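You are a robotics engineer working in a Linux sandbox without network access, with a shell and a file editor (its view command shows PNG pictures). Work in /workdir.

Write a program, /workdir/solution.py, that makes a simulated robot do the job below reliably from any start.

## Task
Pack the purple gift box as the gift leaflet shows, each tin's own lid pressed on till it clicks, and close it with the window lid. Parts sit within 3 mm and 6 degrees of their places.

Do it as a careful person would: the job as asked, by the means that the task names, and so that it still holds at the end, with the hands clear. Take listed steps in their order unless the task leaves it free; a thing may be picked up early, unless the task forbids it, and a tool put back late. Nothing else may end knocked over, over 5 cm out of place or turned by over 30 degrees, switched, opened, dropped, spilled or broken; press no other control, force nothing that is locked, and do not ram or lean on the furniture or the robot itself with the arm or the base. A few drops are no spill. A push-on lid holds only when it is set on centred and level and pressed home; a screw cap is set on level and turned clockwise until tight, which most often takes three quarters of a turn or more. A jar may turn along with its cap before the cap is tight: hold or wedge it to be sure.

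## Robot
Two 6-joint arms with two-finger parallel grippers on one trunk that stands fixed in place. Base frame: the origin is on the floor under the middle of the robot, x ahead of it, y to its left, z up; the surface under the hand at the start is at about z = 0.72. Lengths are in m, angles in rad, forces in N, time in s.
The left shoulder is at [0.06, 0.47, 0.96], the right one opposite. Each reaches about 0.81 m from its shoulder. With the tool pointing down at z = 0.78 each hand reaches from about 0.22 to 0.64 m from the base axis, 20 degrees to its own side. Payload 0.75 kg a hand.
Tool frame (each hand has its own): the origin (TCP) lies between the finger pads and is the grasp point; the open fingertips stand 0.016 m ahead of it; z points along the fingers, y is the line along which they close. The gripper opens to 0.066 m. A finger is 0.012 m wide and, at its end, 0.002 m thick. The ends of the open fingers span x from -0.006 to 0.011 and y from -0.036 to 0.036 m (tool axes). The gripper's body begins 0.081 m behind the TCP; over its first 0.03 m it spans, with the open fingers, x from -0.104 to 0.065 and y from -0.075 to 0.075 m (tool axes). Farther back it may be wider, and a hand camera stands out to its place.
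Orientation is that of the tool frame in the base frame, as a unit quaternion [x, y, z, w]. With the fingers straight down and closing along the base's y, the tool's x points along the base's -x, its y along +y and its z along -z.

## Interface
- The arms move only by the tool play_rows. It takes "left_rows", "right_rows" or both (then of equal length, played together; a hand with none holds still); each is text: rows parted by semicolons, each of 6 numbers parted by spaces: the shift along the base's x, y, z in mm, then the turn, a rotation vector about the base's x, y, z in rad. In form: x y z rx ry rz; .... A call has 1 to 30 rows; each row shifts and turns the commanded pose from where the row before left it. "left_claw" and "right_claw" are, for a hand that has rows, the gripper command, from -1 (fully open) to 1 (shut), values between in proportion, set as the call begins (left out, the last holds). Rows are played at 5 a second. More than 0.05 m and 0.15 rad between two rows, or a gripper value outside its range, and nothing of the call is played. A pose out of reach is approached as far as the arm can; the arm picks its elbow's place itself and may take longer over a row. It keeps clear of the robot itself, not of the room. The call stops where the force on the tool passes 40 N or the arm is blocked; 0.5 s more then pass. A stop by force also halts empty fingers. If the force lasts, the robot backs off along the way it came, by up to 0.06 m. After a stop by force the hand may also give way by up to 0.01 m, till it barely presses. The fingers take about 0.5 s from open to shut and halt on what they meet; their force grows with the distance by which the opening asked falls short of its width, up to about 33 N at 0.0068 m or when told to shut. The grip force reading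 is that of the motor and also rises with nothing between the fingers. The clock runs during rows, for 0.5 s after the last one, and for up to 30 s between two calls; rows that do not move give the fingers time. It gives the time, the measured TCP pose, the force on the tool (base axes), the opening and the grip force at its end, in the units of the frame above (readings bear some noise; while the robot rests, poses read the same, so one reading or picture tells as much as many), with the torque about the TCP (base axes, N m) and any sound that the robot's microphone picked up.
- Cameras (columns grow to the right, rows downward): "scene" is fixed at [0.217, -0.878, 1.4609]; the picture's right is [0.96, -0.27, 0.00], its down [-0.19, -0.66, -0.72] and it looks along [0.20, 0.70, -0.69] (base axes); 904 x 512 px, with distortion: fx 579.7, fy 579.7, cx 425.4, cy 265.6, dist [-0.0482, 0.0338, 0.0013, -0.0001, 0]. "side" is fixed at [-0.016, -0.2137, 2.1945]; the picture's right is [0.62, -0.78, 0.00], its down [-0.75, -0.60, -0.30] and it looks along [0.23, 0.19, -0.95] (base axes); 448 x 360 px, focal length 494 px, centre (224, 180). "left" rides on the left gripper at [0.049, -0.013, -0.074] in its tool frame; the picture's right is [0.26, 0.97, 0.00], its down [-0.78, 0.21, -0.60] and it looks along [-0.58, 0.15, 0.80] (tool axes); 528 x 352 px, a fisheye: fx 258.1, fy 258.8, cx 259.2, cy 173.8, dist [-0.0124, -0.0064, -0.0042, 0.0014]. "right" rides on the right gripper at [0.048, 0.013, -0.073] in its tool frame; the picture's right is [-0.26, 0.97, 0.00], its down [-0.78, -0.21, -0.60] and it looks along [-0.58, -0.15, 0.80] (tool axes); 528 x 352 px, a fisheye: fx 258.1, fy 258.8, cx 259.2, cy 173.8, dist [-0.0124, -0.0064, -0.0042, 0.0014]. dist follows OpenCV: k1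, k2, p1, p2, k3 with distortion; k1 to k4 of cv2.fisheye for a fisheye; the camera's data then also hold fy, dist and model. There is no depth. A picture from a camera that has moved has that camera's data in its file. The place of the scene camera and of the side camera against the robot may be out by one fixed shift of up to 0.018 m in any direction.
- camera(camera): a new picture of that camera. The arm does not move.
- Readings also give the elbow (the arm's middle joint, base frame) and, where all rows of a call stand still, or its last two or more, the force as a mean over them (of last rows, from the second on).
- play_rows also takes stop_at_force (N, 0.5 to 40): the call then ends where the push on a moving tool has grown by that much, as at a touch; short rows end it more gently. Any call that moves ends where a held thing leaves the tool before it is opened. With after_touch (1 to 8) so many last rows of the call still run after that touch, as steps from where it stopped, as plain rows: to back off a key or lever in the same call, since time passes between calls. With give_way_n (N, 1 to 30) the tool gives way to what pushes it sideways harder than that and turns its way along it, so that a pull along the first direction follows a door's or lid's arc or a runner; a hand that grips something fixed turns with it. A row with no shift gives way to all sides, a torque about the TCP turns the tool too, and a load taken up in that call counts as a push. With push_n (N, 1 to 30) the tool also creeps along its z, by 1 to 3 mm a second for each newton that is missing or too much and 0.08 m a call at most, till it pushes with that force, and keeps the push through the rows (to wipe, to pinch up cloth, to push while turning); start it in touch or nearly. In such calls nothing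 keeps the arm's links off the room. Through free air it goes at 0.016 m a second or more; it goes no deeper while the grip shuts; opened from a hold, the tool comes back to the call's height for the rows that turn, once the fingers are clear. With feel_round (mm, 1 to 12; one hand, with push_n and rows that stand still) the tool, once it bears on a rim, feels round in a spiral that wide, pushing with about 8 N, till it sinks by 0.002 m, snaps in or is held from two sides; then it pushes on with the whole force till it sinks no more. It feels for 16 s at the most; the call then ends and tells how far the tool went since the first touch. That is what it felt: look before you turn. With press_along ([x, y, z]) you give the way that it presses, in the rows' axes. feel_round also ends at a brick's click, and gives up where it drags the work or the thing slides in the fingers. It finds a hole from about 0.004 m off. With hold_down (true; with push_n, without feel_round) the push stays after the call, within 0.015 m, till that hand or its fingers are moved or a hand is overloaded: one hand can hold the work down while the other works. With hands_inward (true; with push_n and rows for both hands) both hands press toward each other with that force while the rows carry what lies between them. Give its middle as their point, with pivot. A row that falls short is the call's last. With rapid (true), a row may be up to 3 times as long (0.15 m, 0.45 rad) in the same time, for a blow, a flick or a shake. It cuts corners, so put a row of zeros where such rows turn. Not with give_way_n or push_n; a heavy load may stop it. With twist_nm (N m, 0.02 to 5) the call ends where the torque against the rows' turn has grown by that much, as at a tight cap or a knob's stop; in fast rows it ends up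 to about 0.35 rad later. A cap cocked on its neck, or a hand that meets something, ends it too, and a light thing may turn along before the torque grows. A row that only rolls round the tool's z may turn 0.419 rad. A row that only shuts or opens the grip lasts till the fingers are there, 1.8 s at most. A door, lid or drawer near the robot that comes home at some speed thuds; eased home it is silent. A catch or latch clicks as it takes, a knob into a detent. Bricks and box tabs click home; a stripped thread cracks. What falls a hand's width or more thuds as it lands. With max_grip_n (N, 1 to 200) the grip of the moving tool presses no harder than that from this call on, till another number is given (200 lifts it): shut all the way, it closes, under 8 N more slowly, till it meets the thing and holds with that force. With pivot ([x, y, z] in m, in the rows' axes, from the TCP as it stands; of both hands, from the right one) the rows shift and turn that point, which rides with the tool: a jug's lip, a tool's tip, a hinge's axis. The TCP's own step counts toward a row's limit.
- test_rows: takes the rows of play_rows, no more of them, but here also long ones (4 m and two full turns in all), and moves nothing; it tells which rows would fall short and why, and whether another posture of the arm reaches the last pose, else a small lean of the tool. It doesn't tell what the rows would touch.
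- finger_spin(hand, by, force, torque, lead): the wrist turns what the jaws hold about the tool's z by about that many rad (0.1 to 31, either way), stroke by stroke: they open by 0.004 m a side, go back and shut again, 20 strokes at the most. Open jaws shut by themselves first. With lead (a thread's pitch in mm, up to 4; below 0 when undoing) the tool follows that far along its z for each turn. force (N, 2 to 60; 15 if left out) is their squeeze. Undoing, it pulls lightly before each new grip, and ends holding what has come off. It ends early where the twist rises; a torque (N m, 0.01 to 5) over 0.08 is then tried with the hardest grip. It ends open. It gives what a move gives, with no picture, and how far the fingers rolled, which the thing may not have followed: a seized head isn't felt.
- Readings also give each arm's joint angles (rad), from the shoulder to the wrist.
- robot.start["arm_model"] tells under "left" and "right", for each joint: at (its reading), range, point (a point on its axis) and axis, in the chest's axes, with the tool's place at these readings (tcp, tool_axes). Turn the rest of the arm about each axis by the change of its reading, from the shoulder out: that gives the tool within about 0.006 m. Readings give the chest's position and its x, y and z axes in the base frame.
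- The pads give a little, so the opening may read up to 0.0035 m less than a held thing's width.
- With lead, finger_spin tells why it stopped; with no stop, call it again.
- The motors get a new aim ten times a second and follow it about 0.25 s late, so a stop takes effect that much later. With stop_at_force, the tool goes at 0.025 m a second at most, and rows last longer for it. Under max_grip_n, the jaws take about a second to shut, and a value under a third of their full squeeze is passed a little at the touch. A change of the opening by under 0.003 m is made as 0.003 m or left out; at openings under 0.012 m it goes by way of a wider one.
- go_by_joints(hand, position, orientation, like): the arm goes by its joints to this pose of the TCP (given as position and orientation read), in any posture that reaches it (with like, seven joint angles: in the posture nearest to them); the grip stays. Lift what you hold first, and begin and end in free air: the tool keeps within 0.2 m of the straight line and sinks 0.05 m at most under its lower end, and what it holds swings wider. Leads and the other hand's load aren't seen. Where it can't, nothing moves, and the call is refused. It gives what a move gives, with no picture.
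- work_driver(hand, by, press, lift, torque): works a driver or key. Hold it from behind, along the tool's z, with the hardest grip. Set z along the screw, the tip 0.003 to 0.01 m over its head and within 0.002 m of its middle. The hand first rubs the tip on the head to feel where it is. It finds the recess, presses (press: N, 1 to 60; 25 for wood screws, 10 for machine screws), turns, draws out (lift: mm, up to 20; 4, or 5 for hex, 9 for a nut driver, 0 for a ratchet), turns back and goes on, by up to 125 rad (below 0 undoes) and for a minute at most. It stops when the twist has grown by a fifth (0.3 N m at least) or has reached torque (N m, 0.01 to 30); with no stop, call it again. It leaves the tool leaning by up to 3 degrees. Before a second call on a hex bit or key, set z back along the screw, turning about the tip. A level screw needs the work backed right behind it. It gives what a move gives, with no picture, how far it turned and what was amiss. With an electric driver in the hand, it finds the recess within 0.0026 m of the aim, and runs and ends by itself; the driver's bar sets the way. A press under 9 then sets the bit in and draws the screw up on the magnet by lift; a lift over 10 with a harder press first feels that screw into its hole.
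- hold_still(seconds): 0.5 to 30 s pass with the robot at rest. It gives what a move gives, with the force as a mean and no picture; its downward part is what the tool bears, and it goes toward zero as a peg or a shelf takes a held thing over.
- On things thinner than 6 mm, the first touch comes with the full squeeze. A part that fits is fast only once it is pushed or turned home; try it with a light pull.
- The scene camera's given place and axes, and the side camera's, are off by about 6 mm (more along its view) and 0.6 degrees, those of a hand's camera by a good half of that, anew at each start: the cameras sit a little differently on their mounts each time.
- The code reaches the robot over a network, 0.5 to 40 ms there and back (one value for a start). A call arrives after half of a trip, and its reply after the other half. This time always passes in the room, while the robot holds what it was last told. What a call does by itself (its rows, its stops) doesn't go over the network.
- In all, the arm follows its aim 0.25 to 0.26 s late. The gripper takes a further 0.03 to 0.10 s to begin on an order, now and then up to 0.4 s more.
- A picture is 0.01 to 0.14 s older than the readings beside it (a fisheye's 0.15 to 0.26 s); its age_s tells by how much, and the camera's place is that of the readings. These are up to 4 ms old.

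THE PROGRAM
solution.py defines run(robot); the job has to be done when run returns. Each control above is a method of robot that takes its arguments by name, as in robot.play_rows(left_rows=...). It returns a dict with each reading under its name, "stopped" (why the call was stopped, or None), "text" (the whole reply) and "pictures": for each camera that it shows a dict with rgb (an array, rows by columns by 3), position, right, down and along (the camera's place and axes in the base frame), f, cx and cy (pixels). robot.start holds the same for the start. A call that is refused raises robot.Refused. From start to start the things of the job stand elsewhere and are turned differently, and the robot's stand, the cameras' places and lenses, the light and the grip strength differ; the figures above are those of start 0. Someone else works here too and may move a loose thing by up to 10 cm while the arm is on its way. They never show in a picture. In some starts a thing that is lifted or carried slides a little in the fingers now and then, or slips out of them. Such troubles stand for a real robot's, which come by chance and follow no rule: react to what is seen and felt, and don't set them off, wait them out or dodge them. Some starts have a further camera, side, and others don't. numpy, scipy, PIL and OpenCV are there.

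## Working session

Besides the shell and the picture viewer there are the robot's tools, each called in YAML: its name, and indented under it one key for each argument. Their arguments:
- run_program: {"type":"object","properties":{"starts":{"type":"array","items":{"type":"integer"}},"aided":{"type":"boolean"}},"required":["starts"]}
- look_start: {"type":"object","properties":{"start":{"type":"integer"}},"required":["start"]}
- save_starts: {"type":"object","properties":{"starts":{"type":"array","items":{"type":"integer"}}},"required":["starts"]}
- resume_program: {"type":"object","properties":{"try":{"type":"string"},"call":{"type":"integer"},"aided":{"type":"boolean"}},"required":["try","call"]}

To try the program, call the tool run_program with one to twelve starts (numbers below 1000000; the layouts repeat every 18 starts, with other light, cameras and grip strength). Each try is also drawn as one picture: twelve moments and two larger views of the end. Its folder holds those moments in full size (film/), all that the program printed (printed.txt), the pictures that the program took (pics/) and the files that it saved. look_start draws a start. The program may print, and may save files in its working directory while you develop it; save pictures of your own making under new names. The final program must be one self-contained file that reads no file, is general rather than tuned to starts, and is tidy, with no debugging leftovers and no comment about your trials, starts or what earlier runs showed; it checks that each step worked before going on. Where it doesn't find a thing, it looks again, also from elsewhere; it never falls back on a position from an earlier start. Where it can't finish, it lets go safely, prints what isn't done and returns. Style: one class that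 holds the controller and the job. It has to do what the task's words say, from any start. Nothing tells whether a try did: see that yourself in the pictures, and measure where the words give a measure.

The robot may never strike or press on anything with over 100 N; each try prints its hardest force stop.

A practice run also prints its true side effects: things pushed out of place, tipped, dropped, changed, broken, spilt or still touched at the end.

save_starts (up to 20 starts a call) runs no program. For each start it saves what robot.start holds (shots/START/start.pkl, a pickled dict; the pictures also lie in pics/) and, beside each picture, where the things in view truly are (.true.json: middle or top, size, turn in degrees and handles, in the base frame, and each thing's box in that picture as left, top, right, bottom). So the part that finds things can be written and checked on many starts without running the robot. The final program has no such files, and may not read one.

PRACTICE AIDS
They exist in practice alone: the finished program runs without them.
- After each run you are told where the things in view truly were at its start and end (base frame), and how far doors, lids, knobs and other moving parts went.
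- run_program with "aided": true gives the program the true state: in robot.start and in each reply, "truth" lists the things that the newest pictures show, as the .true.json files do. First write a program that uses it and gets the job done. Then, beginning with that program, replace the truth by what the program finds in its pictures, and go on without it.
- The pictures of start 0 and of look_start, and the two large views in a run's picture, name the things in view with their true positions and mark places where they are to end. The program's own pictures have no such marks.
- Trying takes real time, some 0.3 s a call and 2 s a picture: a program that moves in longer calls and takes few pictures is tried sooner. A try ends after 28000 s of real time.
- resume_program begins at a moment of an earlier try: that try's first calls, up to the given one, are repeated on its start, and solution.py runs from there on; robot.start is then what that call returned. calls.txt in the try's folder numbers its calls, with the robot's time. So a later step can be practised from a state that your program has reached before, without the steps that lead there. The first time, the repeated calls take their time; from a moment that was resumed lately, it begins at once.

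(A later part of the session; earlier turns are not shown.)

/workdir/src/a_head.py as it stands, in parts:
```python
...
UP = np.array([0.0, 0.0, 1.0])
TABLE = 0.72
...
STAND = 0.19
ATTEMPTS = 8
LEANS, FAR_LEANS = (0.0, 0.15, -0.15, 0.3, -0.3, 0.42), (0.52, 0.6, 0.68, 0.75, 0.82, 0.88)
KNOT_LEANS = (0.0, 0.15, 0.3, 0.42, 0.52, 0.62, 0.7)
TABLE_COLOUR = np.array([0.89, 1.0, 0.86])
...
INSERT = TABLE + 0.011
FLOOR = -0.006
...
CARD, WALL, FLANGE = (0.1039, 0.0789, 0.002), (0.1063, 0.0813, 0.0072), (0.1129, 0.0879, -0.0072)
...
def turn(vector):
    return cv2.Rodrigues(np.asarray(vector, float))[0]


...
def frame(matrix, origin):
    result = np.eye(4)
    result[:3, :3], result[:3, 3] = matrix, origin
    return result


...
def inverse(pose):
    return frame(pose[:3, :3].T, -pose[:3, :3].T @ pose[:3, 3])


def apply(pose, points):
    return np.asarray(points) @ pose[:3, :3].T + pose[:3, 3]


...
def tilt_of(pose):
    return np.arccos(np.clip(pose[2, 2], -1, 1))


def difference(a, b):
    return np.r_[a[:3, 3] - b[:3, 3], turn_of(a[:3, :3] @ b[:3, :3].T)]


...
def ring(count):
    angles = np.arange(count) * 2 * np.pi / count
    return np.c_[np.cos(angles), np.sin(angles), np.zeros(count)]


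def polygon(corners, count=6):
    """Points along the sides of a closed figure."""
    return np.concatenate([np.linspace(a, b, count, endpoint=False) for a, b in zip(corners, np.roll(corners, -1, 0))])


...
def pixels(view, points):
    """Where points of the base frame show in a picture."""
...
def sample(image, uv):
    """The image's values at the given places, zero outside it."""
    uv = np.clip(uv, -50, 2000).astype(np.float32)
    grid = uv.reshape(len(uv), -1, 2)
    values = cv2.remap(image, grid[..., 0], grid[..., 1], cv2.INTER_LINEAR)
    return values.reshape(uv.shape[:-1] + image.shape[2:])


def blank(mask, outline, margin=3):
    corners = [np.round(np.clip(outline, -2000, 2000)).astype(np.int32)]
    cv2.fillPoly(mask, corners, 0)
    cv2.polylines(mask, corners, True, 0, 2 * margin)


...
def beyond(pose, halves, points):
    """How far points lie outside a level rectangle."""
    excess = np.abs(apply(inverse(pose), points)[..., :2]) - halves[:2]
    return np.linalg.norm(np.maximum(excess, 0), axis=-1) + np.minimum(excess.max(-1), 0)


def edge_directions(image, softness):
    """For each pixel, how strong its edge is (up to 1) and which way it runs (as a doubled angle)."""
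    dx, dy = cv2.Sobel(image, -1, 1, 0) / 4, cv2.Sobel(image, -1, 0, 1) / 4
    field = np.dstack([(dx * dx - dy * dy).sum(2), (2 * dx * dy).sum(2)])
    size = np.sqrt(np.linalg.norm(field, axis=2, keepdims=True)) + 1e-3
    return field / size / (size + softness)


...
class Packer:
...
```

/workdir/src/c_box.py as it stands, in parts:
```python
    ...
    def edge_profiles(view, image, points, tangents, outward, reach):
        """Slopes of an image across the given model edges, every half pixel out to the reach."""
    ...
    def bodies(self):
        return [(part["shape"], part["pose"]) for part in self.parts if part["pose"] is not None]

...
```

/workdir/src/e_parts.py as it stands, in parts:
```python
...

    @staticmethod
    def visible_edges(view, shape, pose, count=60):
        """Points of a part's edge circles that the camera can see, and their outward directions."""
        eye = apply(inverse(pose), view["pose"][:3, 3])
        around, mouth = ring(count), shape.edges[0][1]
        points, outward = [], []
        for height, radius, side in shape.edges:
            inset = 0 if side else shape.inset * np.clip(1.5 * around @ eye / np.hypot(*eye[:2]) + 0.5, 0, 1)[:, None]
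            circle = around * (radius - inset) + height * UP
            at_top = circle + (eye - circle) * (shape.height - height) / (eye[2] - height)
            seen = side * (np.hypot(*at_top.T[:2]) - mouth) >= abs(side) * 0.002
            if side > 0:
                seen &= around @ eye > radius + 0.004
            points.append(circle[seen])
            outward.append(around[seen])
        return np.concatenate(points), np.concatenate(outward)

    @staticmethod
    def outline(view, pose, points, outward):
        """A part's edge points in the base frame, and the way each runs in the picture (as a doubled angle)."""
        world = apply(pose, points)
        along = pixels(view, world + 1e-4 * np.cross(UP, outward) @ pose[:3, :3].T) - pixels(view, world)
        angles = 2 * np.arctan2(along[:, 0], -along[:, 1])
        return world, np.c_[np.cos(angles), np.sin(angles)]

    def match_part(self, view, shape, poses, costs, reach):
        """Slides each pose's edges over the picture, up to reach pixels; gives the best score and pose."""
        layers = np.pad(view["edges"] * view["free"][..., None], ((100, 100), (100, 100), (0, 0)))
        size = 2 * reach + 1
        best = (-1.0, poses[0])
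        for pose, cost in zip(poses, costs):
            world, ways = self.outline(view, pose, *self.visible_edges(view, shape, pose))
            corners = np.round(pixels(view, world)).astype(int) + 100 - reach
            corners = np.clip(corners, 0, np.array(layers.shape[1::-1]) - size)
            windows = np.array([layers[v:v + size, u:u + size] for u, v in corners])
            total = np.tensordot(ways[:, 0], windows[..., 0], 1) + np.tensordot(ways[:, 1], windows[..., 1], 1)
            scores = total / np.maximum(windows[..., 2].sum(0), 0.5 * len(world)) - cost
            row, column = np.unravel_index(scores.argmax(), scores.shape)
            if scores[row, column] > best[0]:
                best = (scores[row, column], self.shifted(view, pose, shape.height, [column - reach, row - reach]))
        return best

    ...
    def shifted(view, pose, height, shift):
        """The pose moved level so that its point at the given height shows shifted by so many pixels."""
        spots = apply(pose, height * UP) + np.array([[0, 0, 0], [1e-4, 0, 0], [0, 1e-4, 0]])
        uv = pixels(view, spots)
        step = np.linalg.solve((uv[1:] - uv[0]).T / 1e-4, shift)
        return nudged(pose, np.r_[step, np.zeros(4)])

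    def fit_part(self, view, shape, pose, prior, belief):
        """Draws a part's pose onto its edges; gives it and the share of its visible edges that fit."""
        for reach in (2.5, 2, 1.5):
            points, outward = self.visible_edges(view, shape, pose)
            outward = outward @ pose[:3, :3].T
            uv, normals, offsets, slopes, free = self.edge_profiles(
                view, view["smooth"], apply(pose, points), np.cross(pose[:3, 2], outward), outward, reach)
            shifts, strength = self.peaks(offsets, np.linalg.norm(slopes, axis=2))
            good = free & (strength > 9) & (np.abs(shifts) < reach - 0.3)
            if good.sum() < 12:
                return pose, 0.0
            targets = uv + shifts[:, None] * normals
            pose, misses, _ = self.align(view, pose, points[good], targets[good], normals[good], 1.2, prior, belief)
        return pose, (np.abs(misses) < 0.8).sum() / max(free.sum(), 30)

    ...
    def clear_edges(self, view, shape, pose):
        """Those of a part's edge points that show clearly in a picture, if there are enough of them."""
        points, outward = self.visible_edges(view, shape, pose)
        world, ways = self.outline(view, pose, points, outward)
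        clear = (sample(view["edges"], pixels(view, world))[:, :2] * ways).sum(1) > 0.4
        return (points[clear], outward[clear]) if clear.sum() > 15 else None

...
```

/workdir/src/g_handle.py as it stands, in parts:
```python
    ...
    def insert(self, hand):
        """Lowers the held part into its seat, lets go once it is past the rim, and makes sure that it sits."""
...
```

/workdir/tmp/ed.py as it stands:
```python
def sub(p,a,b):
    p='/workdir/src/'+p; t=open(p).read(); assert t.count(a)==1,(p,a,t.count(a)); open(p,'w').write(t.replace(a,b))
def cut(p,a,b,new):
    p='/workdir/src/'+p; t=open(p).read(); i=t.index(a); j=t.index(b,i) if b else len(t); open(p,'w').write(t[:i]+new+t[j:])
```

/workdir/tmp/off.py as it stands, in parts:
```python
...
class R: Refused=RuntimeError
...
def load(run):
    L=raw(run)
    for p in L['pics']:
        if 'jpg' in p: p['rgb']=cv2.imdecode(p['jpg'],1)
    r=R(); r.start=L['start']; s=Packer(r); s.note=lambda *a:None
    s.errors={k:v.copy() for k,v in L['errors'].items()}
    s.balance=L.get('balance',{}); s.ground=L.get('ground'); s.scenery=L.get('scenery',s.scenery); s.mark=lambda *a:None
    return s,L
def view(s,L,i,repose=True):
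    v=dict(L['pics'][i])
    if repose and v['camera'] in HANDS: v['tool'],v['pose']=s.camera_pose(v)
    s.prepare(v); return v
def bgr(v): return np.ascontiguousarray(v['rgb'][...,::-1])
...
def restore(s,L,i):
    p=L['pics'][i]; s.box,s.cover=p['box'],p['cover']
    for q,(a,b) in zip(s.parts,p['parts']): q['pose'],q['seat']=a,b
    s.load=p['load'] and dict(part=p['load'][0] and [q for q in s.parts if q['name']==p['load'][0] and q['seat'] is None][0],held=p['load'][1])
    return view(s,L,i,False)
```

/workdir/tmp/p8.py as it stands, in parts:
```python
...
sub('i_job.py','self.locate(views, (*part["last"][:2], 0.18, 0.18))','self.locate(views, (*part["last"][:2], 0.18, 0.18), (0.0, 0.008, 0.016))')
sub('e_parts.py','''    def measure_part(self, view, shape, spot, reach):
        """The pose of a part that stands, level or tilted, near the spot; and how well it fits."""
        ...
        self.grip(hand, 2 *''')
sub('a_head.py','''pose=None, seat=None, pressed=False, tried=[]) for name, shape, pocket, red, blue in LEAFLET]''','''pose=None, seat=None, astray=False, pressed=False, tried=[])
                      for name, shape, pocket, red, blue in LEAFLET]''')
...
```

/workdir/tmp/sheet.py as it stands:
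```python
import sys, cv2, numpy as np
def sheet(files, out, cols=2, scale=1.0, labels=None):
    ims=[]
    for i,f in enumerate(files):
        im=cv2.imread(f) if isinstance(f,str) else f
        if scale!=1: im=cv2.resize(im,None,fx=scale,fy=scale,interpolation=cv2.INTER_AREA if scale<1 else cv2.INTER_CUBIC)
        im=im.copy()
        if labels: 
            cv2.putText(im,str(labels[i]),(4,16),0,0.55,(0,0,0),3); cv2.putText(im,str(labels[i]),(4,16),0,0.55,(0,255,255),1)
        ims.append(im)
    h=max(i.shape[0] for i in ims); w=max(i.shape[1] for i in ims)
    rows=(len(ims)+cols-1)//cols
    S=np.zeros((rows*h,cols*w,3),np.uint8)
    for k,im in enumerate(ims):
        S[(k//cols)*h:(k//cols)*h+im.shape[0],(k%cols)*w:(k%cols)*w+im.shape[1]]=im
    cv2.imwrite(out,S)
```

```bash
cd /workdir/tmp && cat > lost.py <<'EOF'
from off import *
CASES=pickle.load(open('/workdir/tmp/lost.pkl','rb'))
def case(n,count=4):
    c=CASES[n]; L=dict(c['L'],pics=[dict(p,rgb=cv2.imdecode(p['jpg'],1)) for p in c['pics']])
    r=R(); r.start=L['start']; s=Packer(r); s.note=s.mark=lambda *a:None
    s.errors=L['errors']; s.balance=L['balance']; s.ground=L['ground']; s.scenery=L['scenery']
    restore(s,L,0); V=[view(s,L,k,False) for k in range(count)]
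    return s,V,s.parts[c['k']],c['truth'][0]
EOF
cat > q2.py <<'EOF'
from lost import *
rows=[]
for n in map(int,sys.argv[1:]):
    s,V,part,T=case(n); row=[]
    for v in V:
        u=pixels(v,np.array(T['centre'])); im=cv2.getRectSubPix(bgr(v),(90,90),tuple(map(float,u))); im=cv2.resize(im,None,fx=2,fy=2,interpolation=cv2.INTER_CUBIC)
        cv2.putText(im,str(n),(2,14),0,0.5,(0,0,255),2); row.append(im)
    rows.append(np.hstack(row))
if len(rows)%2: rows.append(0*rows[0])
cv2.imwrite('a.png',np.vstack([np.hstack(rows[i:i+2]) for i in range(0,len(rows),2)]))
EOF
python3 q2.py 12 13 15 18 19 20 22 24 25 27 29 30
```

```text
(no output)
```

View /workdir/tmp/a.png

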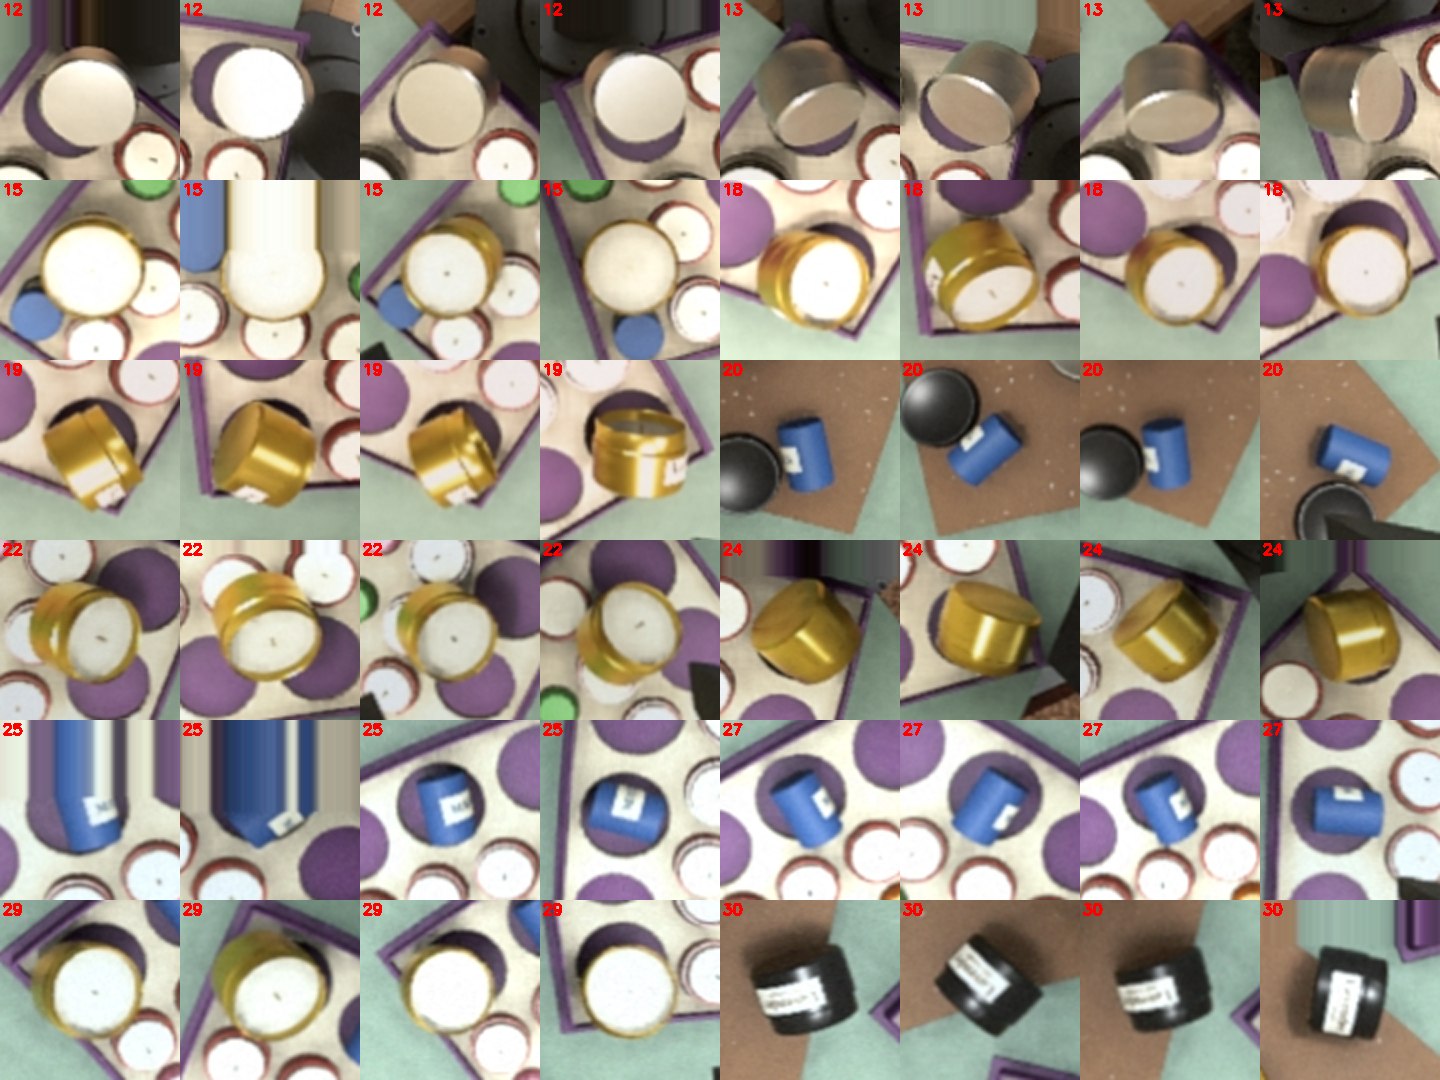

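```bash
cd /workdir/tmp && cat > q3.py <<'EOF'
from off import *
ims=[]
for run in ('024_116','024_117','024_119','024_124','023_110','023_112'):
    s,L=load(run); P=L['pics']; c=[]
    for i,p in enumerate(P):
        pose=p['parts'][11][0]
        if pose is None or p['camera']=='scene' or (p['load'] and p['load'][0]=='blue tube'): continue
        m=apply(pose,0.021*UP); ray=p['pose'][:3,3]-m; d=np.linalg.norm(ray); u=pixels(p,m)
        if not(40<u[0]<490 and 40<u[1]<200) or ray[2]/d>0.85: continue
        k=int(258/d*0.06); im=cv2.getRectSubPix(bgr(p),(k,k),tuple(map(float,u))); im=cv2.resize(im,(240,240),interpolation=cv2.INTER_CUBIC)
        b=im[70:170,70:170].astype(int); blue=((b[...,0]>b[...,2]+30)).mean(); white=(b.min(2)>90).mean()
        c.append((d/(0.05+min(blue,white)),i,im))
    c.sort(key=lambda x:x[0]); ims+=[x[2] for x in c[:3]]
    del s,L,P
while len(ims)%6: ims.append(0*ims[0])
cv2.imwrite('a.png',np.vstack([np.hstack(ims[i:i+6]) for i in range(0,len(ims),6)]))
EOF
python3 q3.py
```

```text
(no output)
```

View /workdir/tmp/a.png

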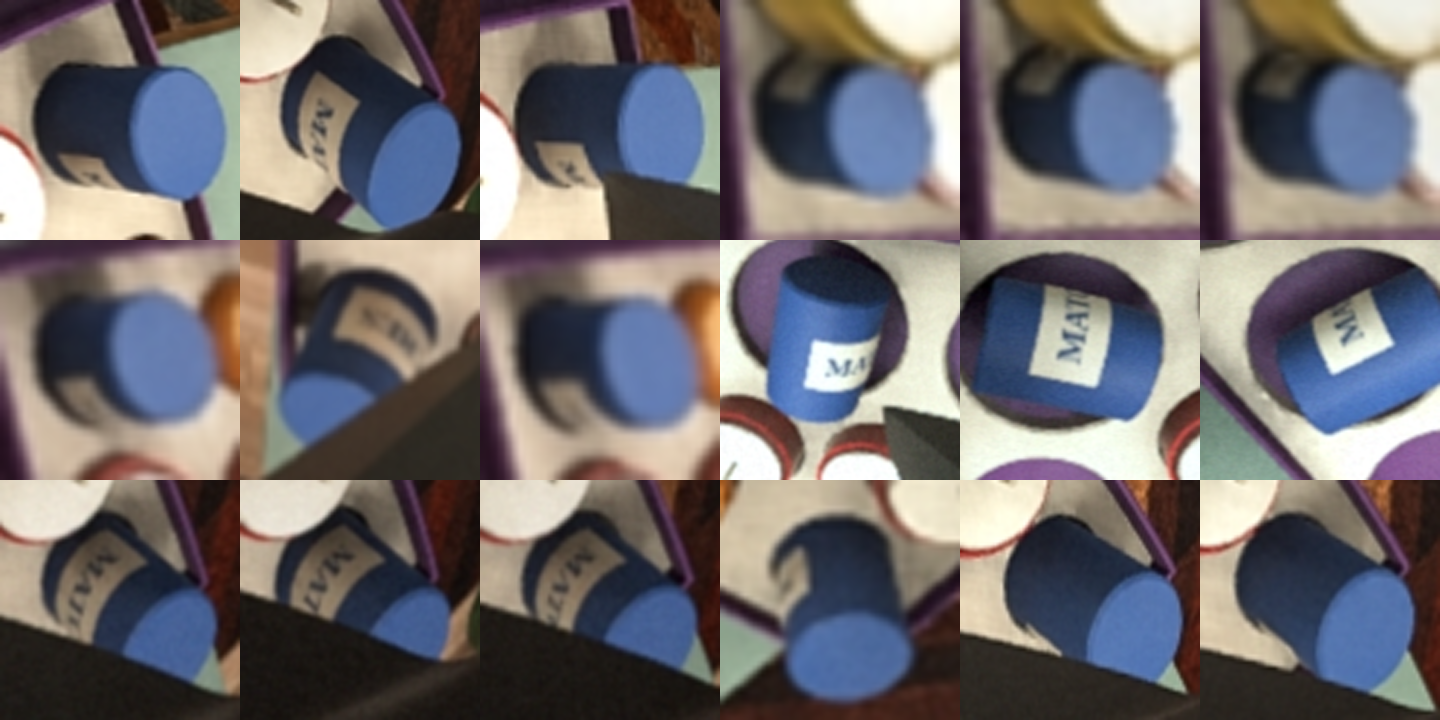

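```bash
cd /workdir && cat > tmp/p2.py <<'EOF'
import sys; sys.path.insert(0,'/workdir/tmp')
from ed import *
sub('e_parts.py','that the camera can see, and their outward directions."""','that the camera can see, and their tangents."""')
sub('e_parts.py','''        return np.concatenate(points), np.concatenate(outward)

    @staticmethod
    def outline(view, pose, points, outward):''','''        return np.concatenate(points), np.cross(UP, np.concatenate(outward))

    @staticmethod
    def outline(view, pose, points, tangents):''')
sub('e_parts.py','1e-4 * np.cross(UP, outward) @ pose[:3, :3].T','1e-4 * tangents @ pose[:3, :3].T')
cut('e_parts.py','    def match_part(','    @staticmethod\n    def shifted','''    @staticmethod
    def responses(view, edges, points, ways, reach):
        """For each shift of an outline, up to reach pixels: how much of it lies on like edges, and how much in sight."""
        total = np.zeros((2 * reach + 1, 2 * reach + 1, 3), np.float32)
        corners = np.round(pixels(view, points)).astype(int) + BORDER - reach
        corners = np.clip(corners, 0, np.array(edges.shape[1::-1]) - len(total))
        for (u, v), way in zip(corners, ways):
            total += cv2.multiply(edges[v:v + len(total), u:u + len(total)], (*way, 1, 0))
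        return np.dstack([total[..., 0] + total[..., 1], total[..., 2]])

    def match_part(self, view, shape, poses, costs, reach):
        """Slides each pose's edges over the picture, up to reach pixels; gives the best score and pose."""
        edges, best = bordered(view["edges"] * view["free"][..., None]), (-1.0, poses[0])
        for pose, cost in zip(poses, costs):
            points, ways = self.outline(view, pose, *self.visible_edges(view, shape, pose))
            totals, counts = cv2.split(self.responses(view, edges, points, ways, reach))
            scores = totals / np.maximum(counts, 0.5 * len(points)) - cost
            row, column = np.unravel_index(scores.argmax(), scores.shape)
            if scores[row, column] > best[0]:
                best = (scores[row, column], self.shifted(view, pose, shape.height, [column - reach, row - reach]))
        return best

''')
sub('e_parts.py','''            points, outward = self.visible_edges(view, shape, pose)
            outward = outward @ pose[:3, :3].T
            uv, normals, offsets, slopes, free = self.edge_profiles(
                view, view["smooth"], apply(pose, points), np.cross(pose[:3, 2], outward), outward, reach)''','''            points, tangents = self.visible_edges(view, shape, pose)
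            tangents = tangents @ pose[:3, :3].T
            uv, normals, offsets, slopes, free = self.edge_profiles(
                view, view["smooth"], apply(pose, points), tangents, np.cross(tangents, pose[:3, 2]), reach)''')
sub('e_parts.py','''        points, outward = self.visible_edges(view, shape, pose)
        world, ways = self.outline(view, pose, points, outward)''','''        points, tangents = self.visible_edges(view, shape, pose)
        world, ways = self.outline(view, pose, points, tangents)''')
sub('e_parts.py','(points[clear], outward[clear])','(points[clear], tangents[clear])')
sub('a_head.py','''def blank(mask''','''def bordered(image):
    return np.pad(image, ((BORDER, BORDER), (BORDER, BORDER), (0, 0)))


def blank(mask''')
sub('a_head.py','ATTEMPTS = 8\n','ATTEMPTS = 8\nBORDER = 100\n')
sub('a_head.py','''def difference(a, b):''','''def tipped(axis):
    """The shortest turn from straight up to an axis."""
    azimuth, tilt = np.arctan2(axis[1], axis[0]), np.arctan2(np.hypot(*axis[:2]), axis[2])
    return turn([-tilt * np.sin(azimuth), tilt * np.cos(azimuth), 0])


def middle_of(shape, pose):
    return apply(pose, shape.height / 2 * UP)


def about_middle(shape, axes, middle):
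    """The pose of a part with these axes and this middle."""
    return frame(axes, middle - shape.height / 2 * axes[:, 2])


def half_height(shape, pose):
    """How far a part, however it lies, reaches above and below its middle."""
    return shape.height / 2 * abs(pose[2, 2]) + shape.radius * np.hypot(*pose[:2, 2])


def difference(a, b):''')
sub('a_head.py','''def polygon(corners''','''def directions(spacing, widest):
    """Evenly spread directions, out to an angle from straight up."""
    return np.concatenate([ring(max(1, round(2 * np.pi * np.sin(tilt) / spacing))) * np.sin(tilt) + np.cos(tilt) * UP
                           for tilt in np.linspace(0, widest, round(widest / spacing) + 1)])


def polygon(corners''')
open('/workdir/src/e_strays.py','w').write('''
    # ---------------------------------------------------------------- finding parts that have gone astray

    def contours(self, view, shape, pose):
        """Points and tangents of all that outlines a part in a picture, however it lies."""
        eye = apply(inverse(pose), view["pose"][:3, 3])
        around, mouth = ring(32), shape.edges[0][1]
        near = around @ eye > shape.radius
        top, foot = around[near | (eye[2] > shape.height)], around[near | (eye[2] < 0)]
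        points = [top * mouth + shape.height * UP, foot * shape.edges[-1][1]]
        tangents = [np.cross(UP, np.r_[top, foot])]
        if near.any():
            angles = np.arctan2(eye[1], eye[0]) + np.array([-1, 1]) * np.arccos(shape.radius / np.hypot(*eye[:2]))
            count = round(5 * shape.height / shape.radius * np.hypot(*eye[:2]) / np.linalg.norm(eye))
            for share in (np.arange(count) + 0.5) / max(count, 1):
                radius = mouth if share > 0.72 else shape.edges[-1][1]
                points.append(np.c_[radius * np.cos(angles), radius * np.sin(angles), [share * shape.height] * 2])
                tangents.append([UP, UP])
        inner = [edge for edge in shape.edges if edge[2] < 0]
        if inner and eye[2] > shape.height:
            for found, more in zip((points, tangents), self.visible_edges(view, shape._replace(edges=inner), pose, 32)):
                found.append(more)
        return np.concatenate(points), np.concatenate(tangents)

    def strange_edges(self, view):
        """A picture's edges without those of the parts whose place is known."""
        strange = view["free"].copy()
        for shape, pose in self.bodies():
            rim = pixels(view, apply(pose, ring(32) * shape.edges[0][1] + shape.height * UP))
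            cv2.polylines(strange, [np.int32(np.round(rim))], True, 0, 3)
        field = edge_directions(cv2.GaussianBlur(np.float32(view["smooth"]), (0, 0), 0.6), 14)
        return bordered(np.dstack([field * strange[..., None], view["free"]]))

    def likeliest_pose(self, sights, shape, middle, span, axes):
        """Score and pose of a part with one of these axes and its middle within a span, from pictures and their edges."""
        steps = np.linspace(-span, span, 25)
        middles = middle + np.array(list(product(steps, repeat=3)))
        clearance = middles[:, 2] - np.where(beyond(self.box, WALL, middles) < 0, INSERT + FLOOR, TABLE)
        shifts = [pixels(view, middles) - pixels(view, middle) for view, _ in sights]
        best = (-1.0, None)
        for axis in axes:
            pose, tally, count = about_middle(shape, tipped(axis), middle), 0, 0
            for (view, edges), shift in zip(sights, shifts):
                points, ways = self.outline(view, pose, *self.contours(view, shape, pose))
                reach = int(np.abs(shift).max()) + 1
                tally, count = tally + sample(self.responses(view, edges, points, ways, reach), shift + reach), count + len(points)
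            rise = clearance - half_height(shape, pose)
            scores = tally[:, 0] / np.maximum(tally[:, 1], 0.7 * count) - 0.015 * tilt_of(pose) - (rise < -0.004)
            if scores.max() > best[0]:
                best = (scores.max(), about_middle(shape, pose[:3, :3], middles[scores.argmax()]))
        return best
''')
EOF
python3 tmp/p2.py; cd tmp; cat > q4.py <<'EOF'
from lost import *
import time
rng=np.random.default_rng(0); rows=[]
for n in map(int,sys.argv[1:]):
    s,V,part,T=case(n); sh=part['shape']; t=time.time()
    c=np.array(T['centre']); S=[(v,s.strange_edges(v)) for v in V]
    sc,p=s.likeliest_pose(S,sh,c+rng.uniform(-.015,.015,3),0.022,directions(0.26,np.pi)); t1=time.time()
    R2=[s.likeliest_pose(S,sh,middle_of(sh,p),0.008,directions(0.08,0.32)@(tipped(k*p[:3,2])).T) for k in (1,-1)]
    sc2,p2=max(R2,key=lambda r:r[0])
    print(n,part['name'],T['tilt'],'| %.2f %.0f | %.2f (%.2f) %.0f'%(sc,np.degrees(tilt_of(p)),sc2,min(r[0] for r in R2),np.degrees(tilt_of(p2))),(middle_of(sh,p2)-c)*1000,'%.1f %.1f'%(t1-t,time.time()-t1))
EOF
python3 q4.py 1 3 4 6 7 12 13 15 18 19 20 22 24 25 27 29 30 32
```

```text
1 gold tin 0 | 0.73 0 | 0.71 (0.54) 0 [ 7.78 -1.41 -0.94] 1.0 0.4
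3 silver tin 0 | 0.64 0 | 0.72 (0.62) 5 [ 0.16 -3.6   3.05] 1.0 0.4
4 refill 0 | 0.28 15 | 0.28 (0.24) 10 [ -1.63  -3.45 -11.69] 0.8 0.4
6 green melt 20 | 0.70 0 | 0.69 (0.61) 5 [-3.45  0.98 -0.75] 0.9 0.4
7 blue tube 0 | 0.66 0 | 0.70 (0.65) 0 [ 4.56  1.84 -4.28] 1.1 0.4
12 silver tin 157 | 0.68 15 | 0.74 (0.62) 6 [ 6.27  3.73 -5.09] 1.0 0.4
13 silver tin 127 | 0.48 45 | 0.51 (0.48) 40 [ 3.32  5.18 -2.82] 1.0 0.4
15 gold tin 3 | 0.44 0 | 0.51 (0.47) 9 [ -1.94   0.29 -19.25] 1.0 0.4
18 gold tin 26 | 0.53 15 | 0.66 (0.54) 26 [ 4.29  5.68 -1.42] 1.1 0.4
19 gold tin 90 | 0.48 90 | 0.51 (0.47) 90 [ 4.09  5.57 -2.32] 1.1 0.5
20 blue tube 90 | 0.60 90 | 0.62 (0.61) 86 [ 3.82 -1.5  -1.78] 1.0 0.5
22 gold tin 31 | 0.55 30 | 0.59 (0.47) 34 [ 1.81 -1.74  4.47] 0.9 0.4
24 gold tin 102 | 0.43 15 | 0.50 (0.45) 15 [ 6.91  2.52 -5.31] 1.0 0.4
25 blue tube 90 | 0.55 90 | 0.56 (0.56) 89 [-0.6  -1.52  0.16] 1.2 0.6
27 blue tube 90 | 0.52 105 | 0.57 (0.56) 87 [-0.34 -2.03 -2.42] 1.1 0.5
29 gold tin 20 | 0.60 0 | 0.63 (0.52) 14 [-6.46  2.31 -4.8 ] 1.1 0.4
30 black tin 90 | 0.48 165 | 0.49 (0.43) 171 [-1.48 -4.85 -9.55] 1.1 0.4
32 black tin 90 | 0.43 75 | 0.49 (0.45) 79 [ 1.85 -1.21  0.92] 1.1 0.5
```

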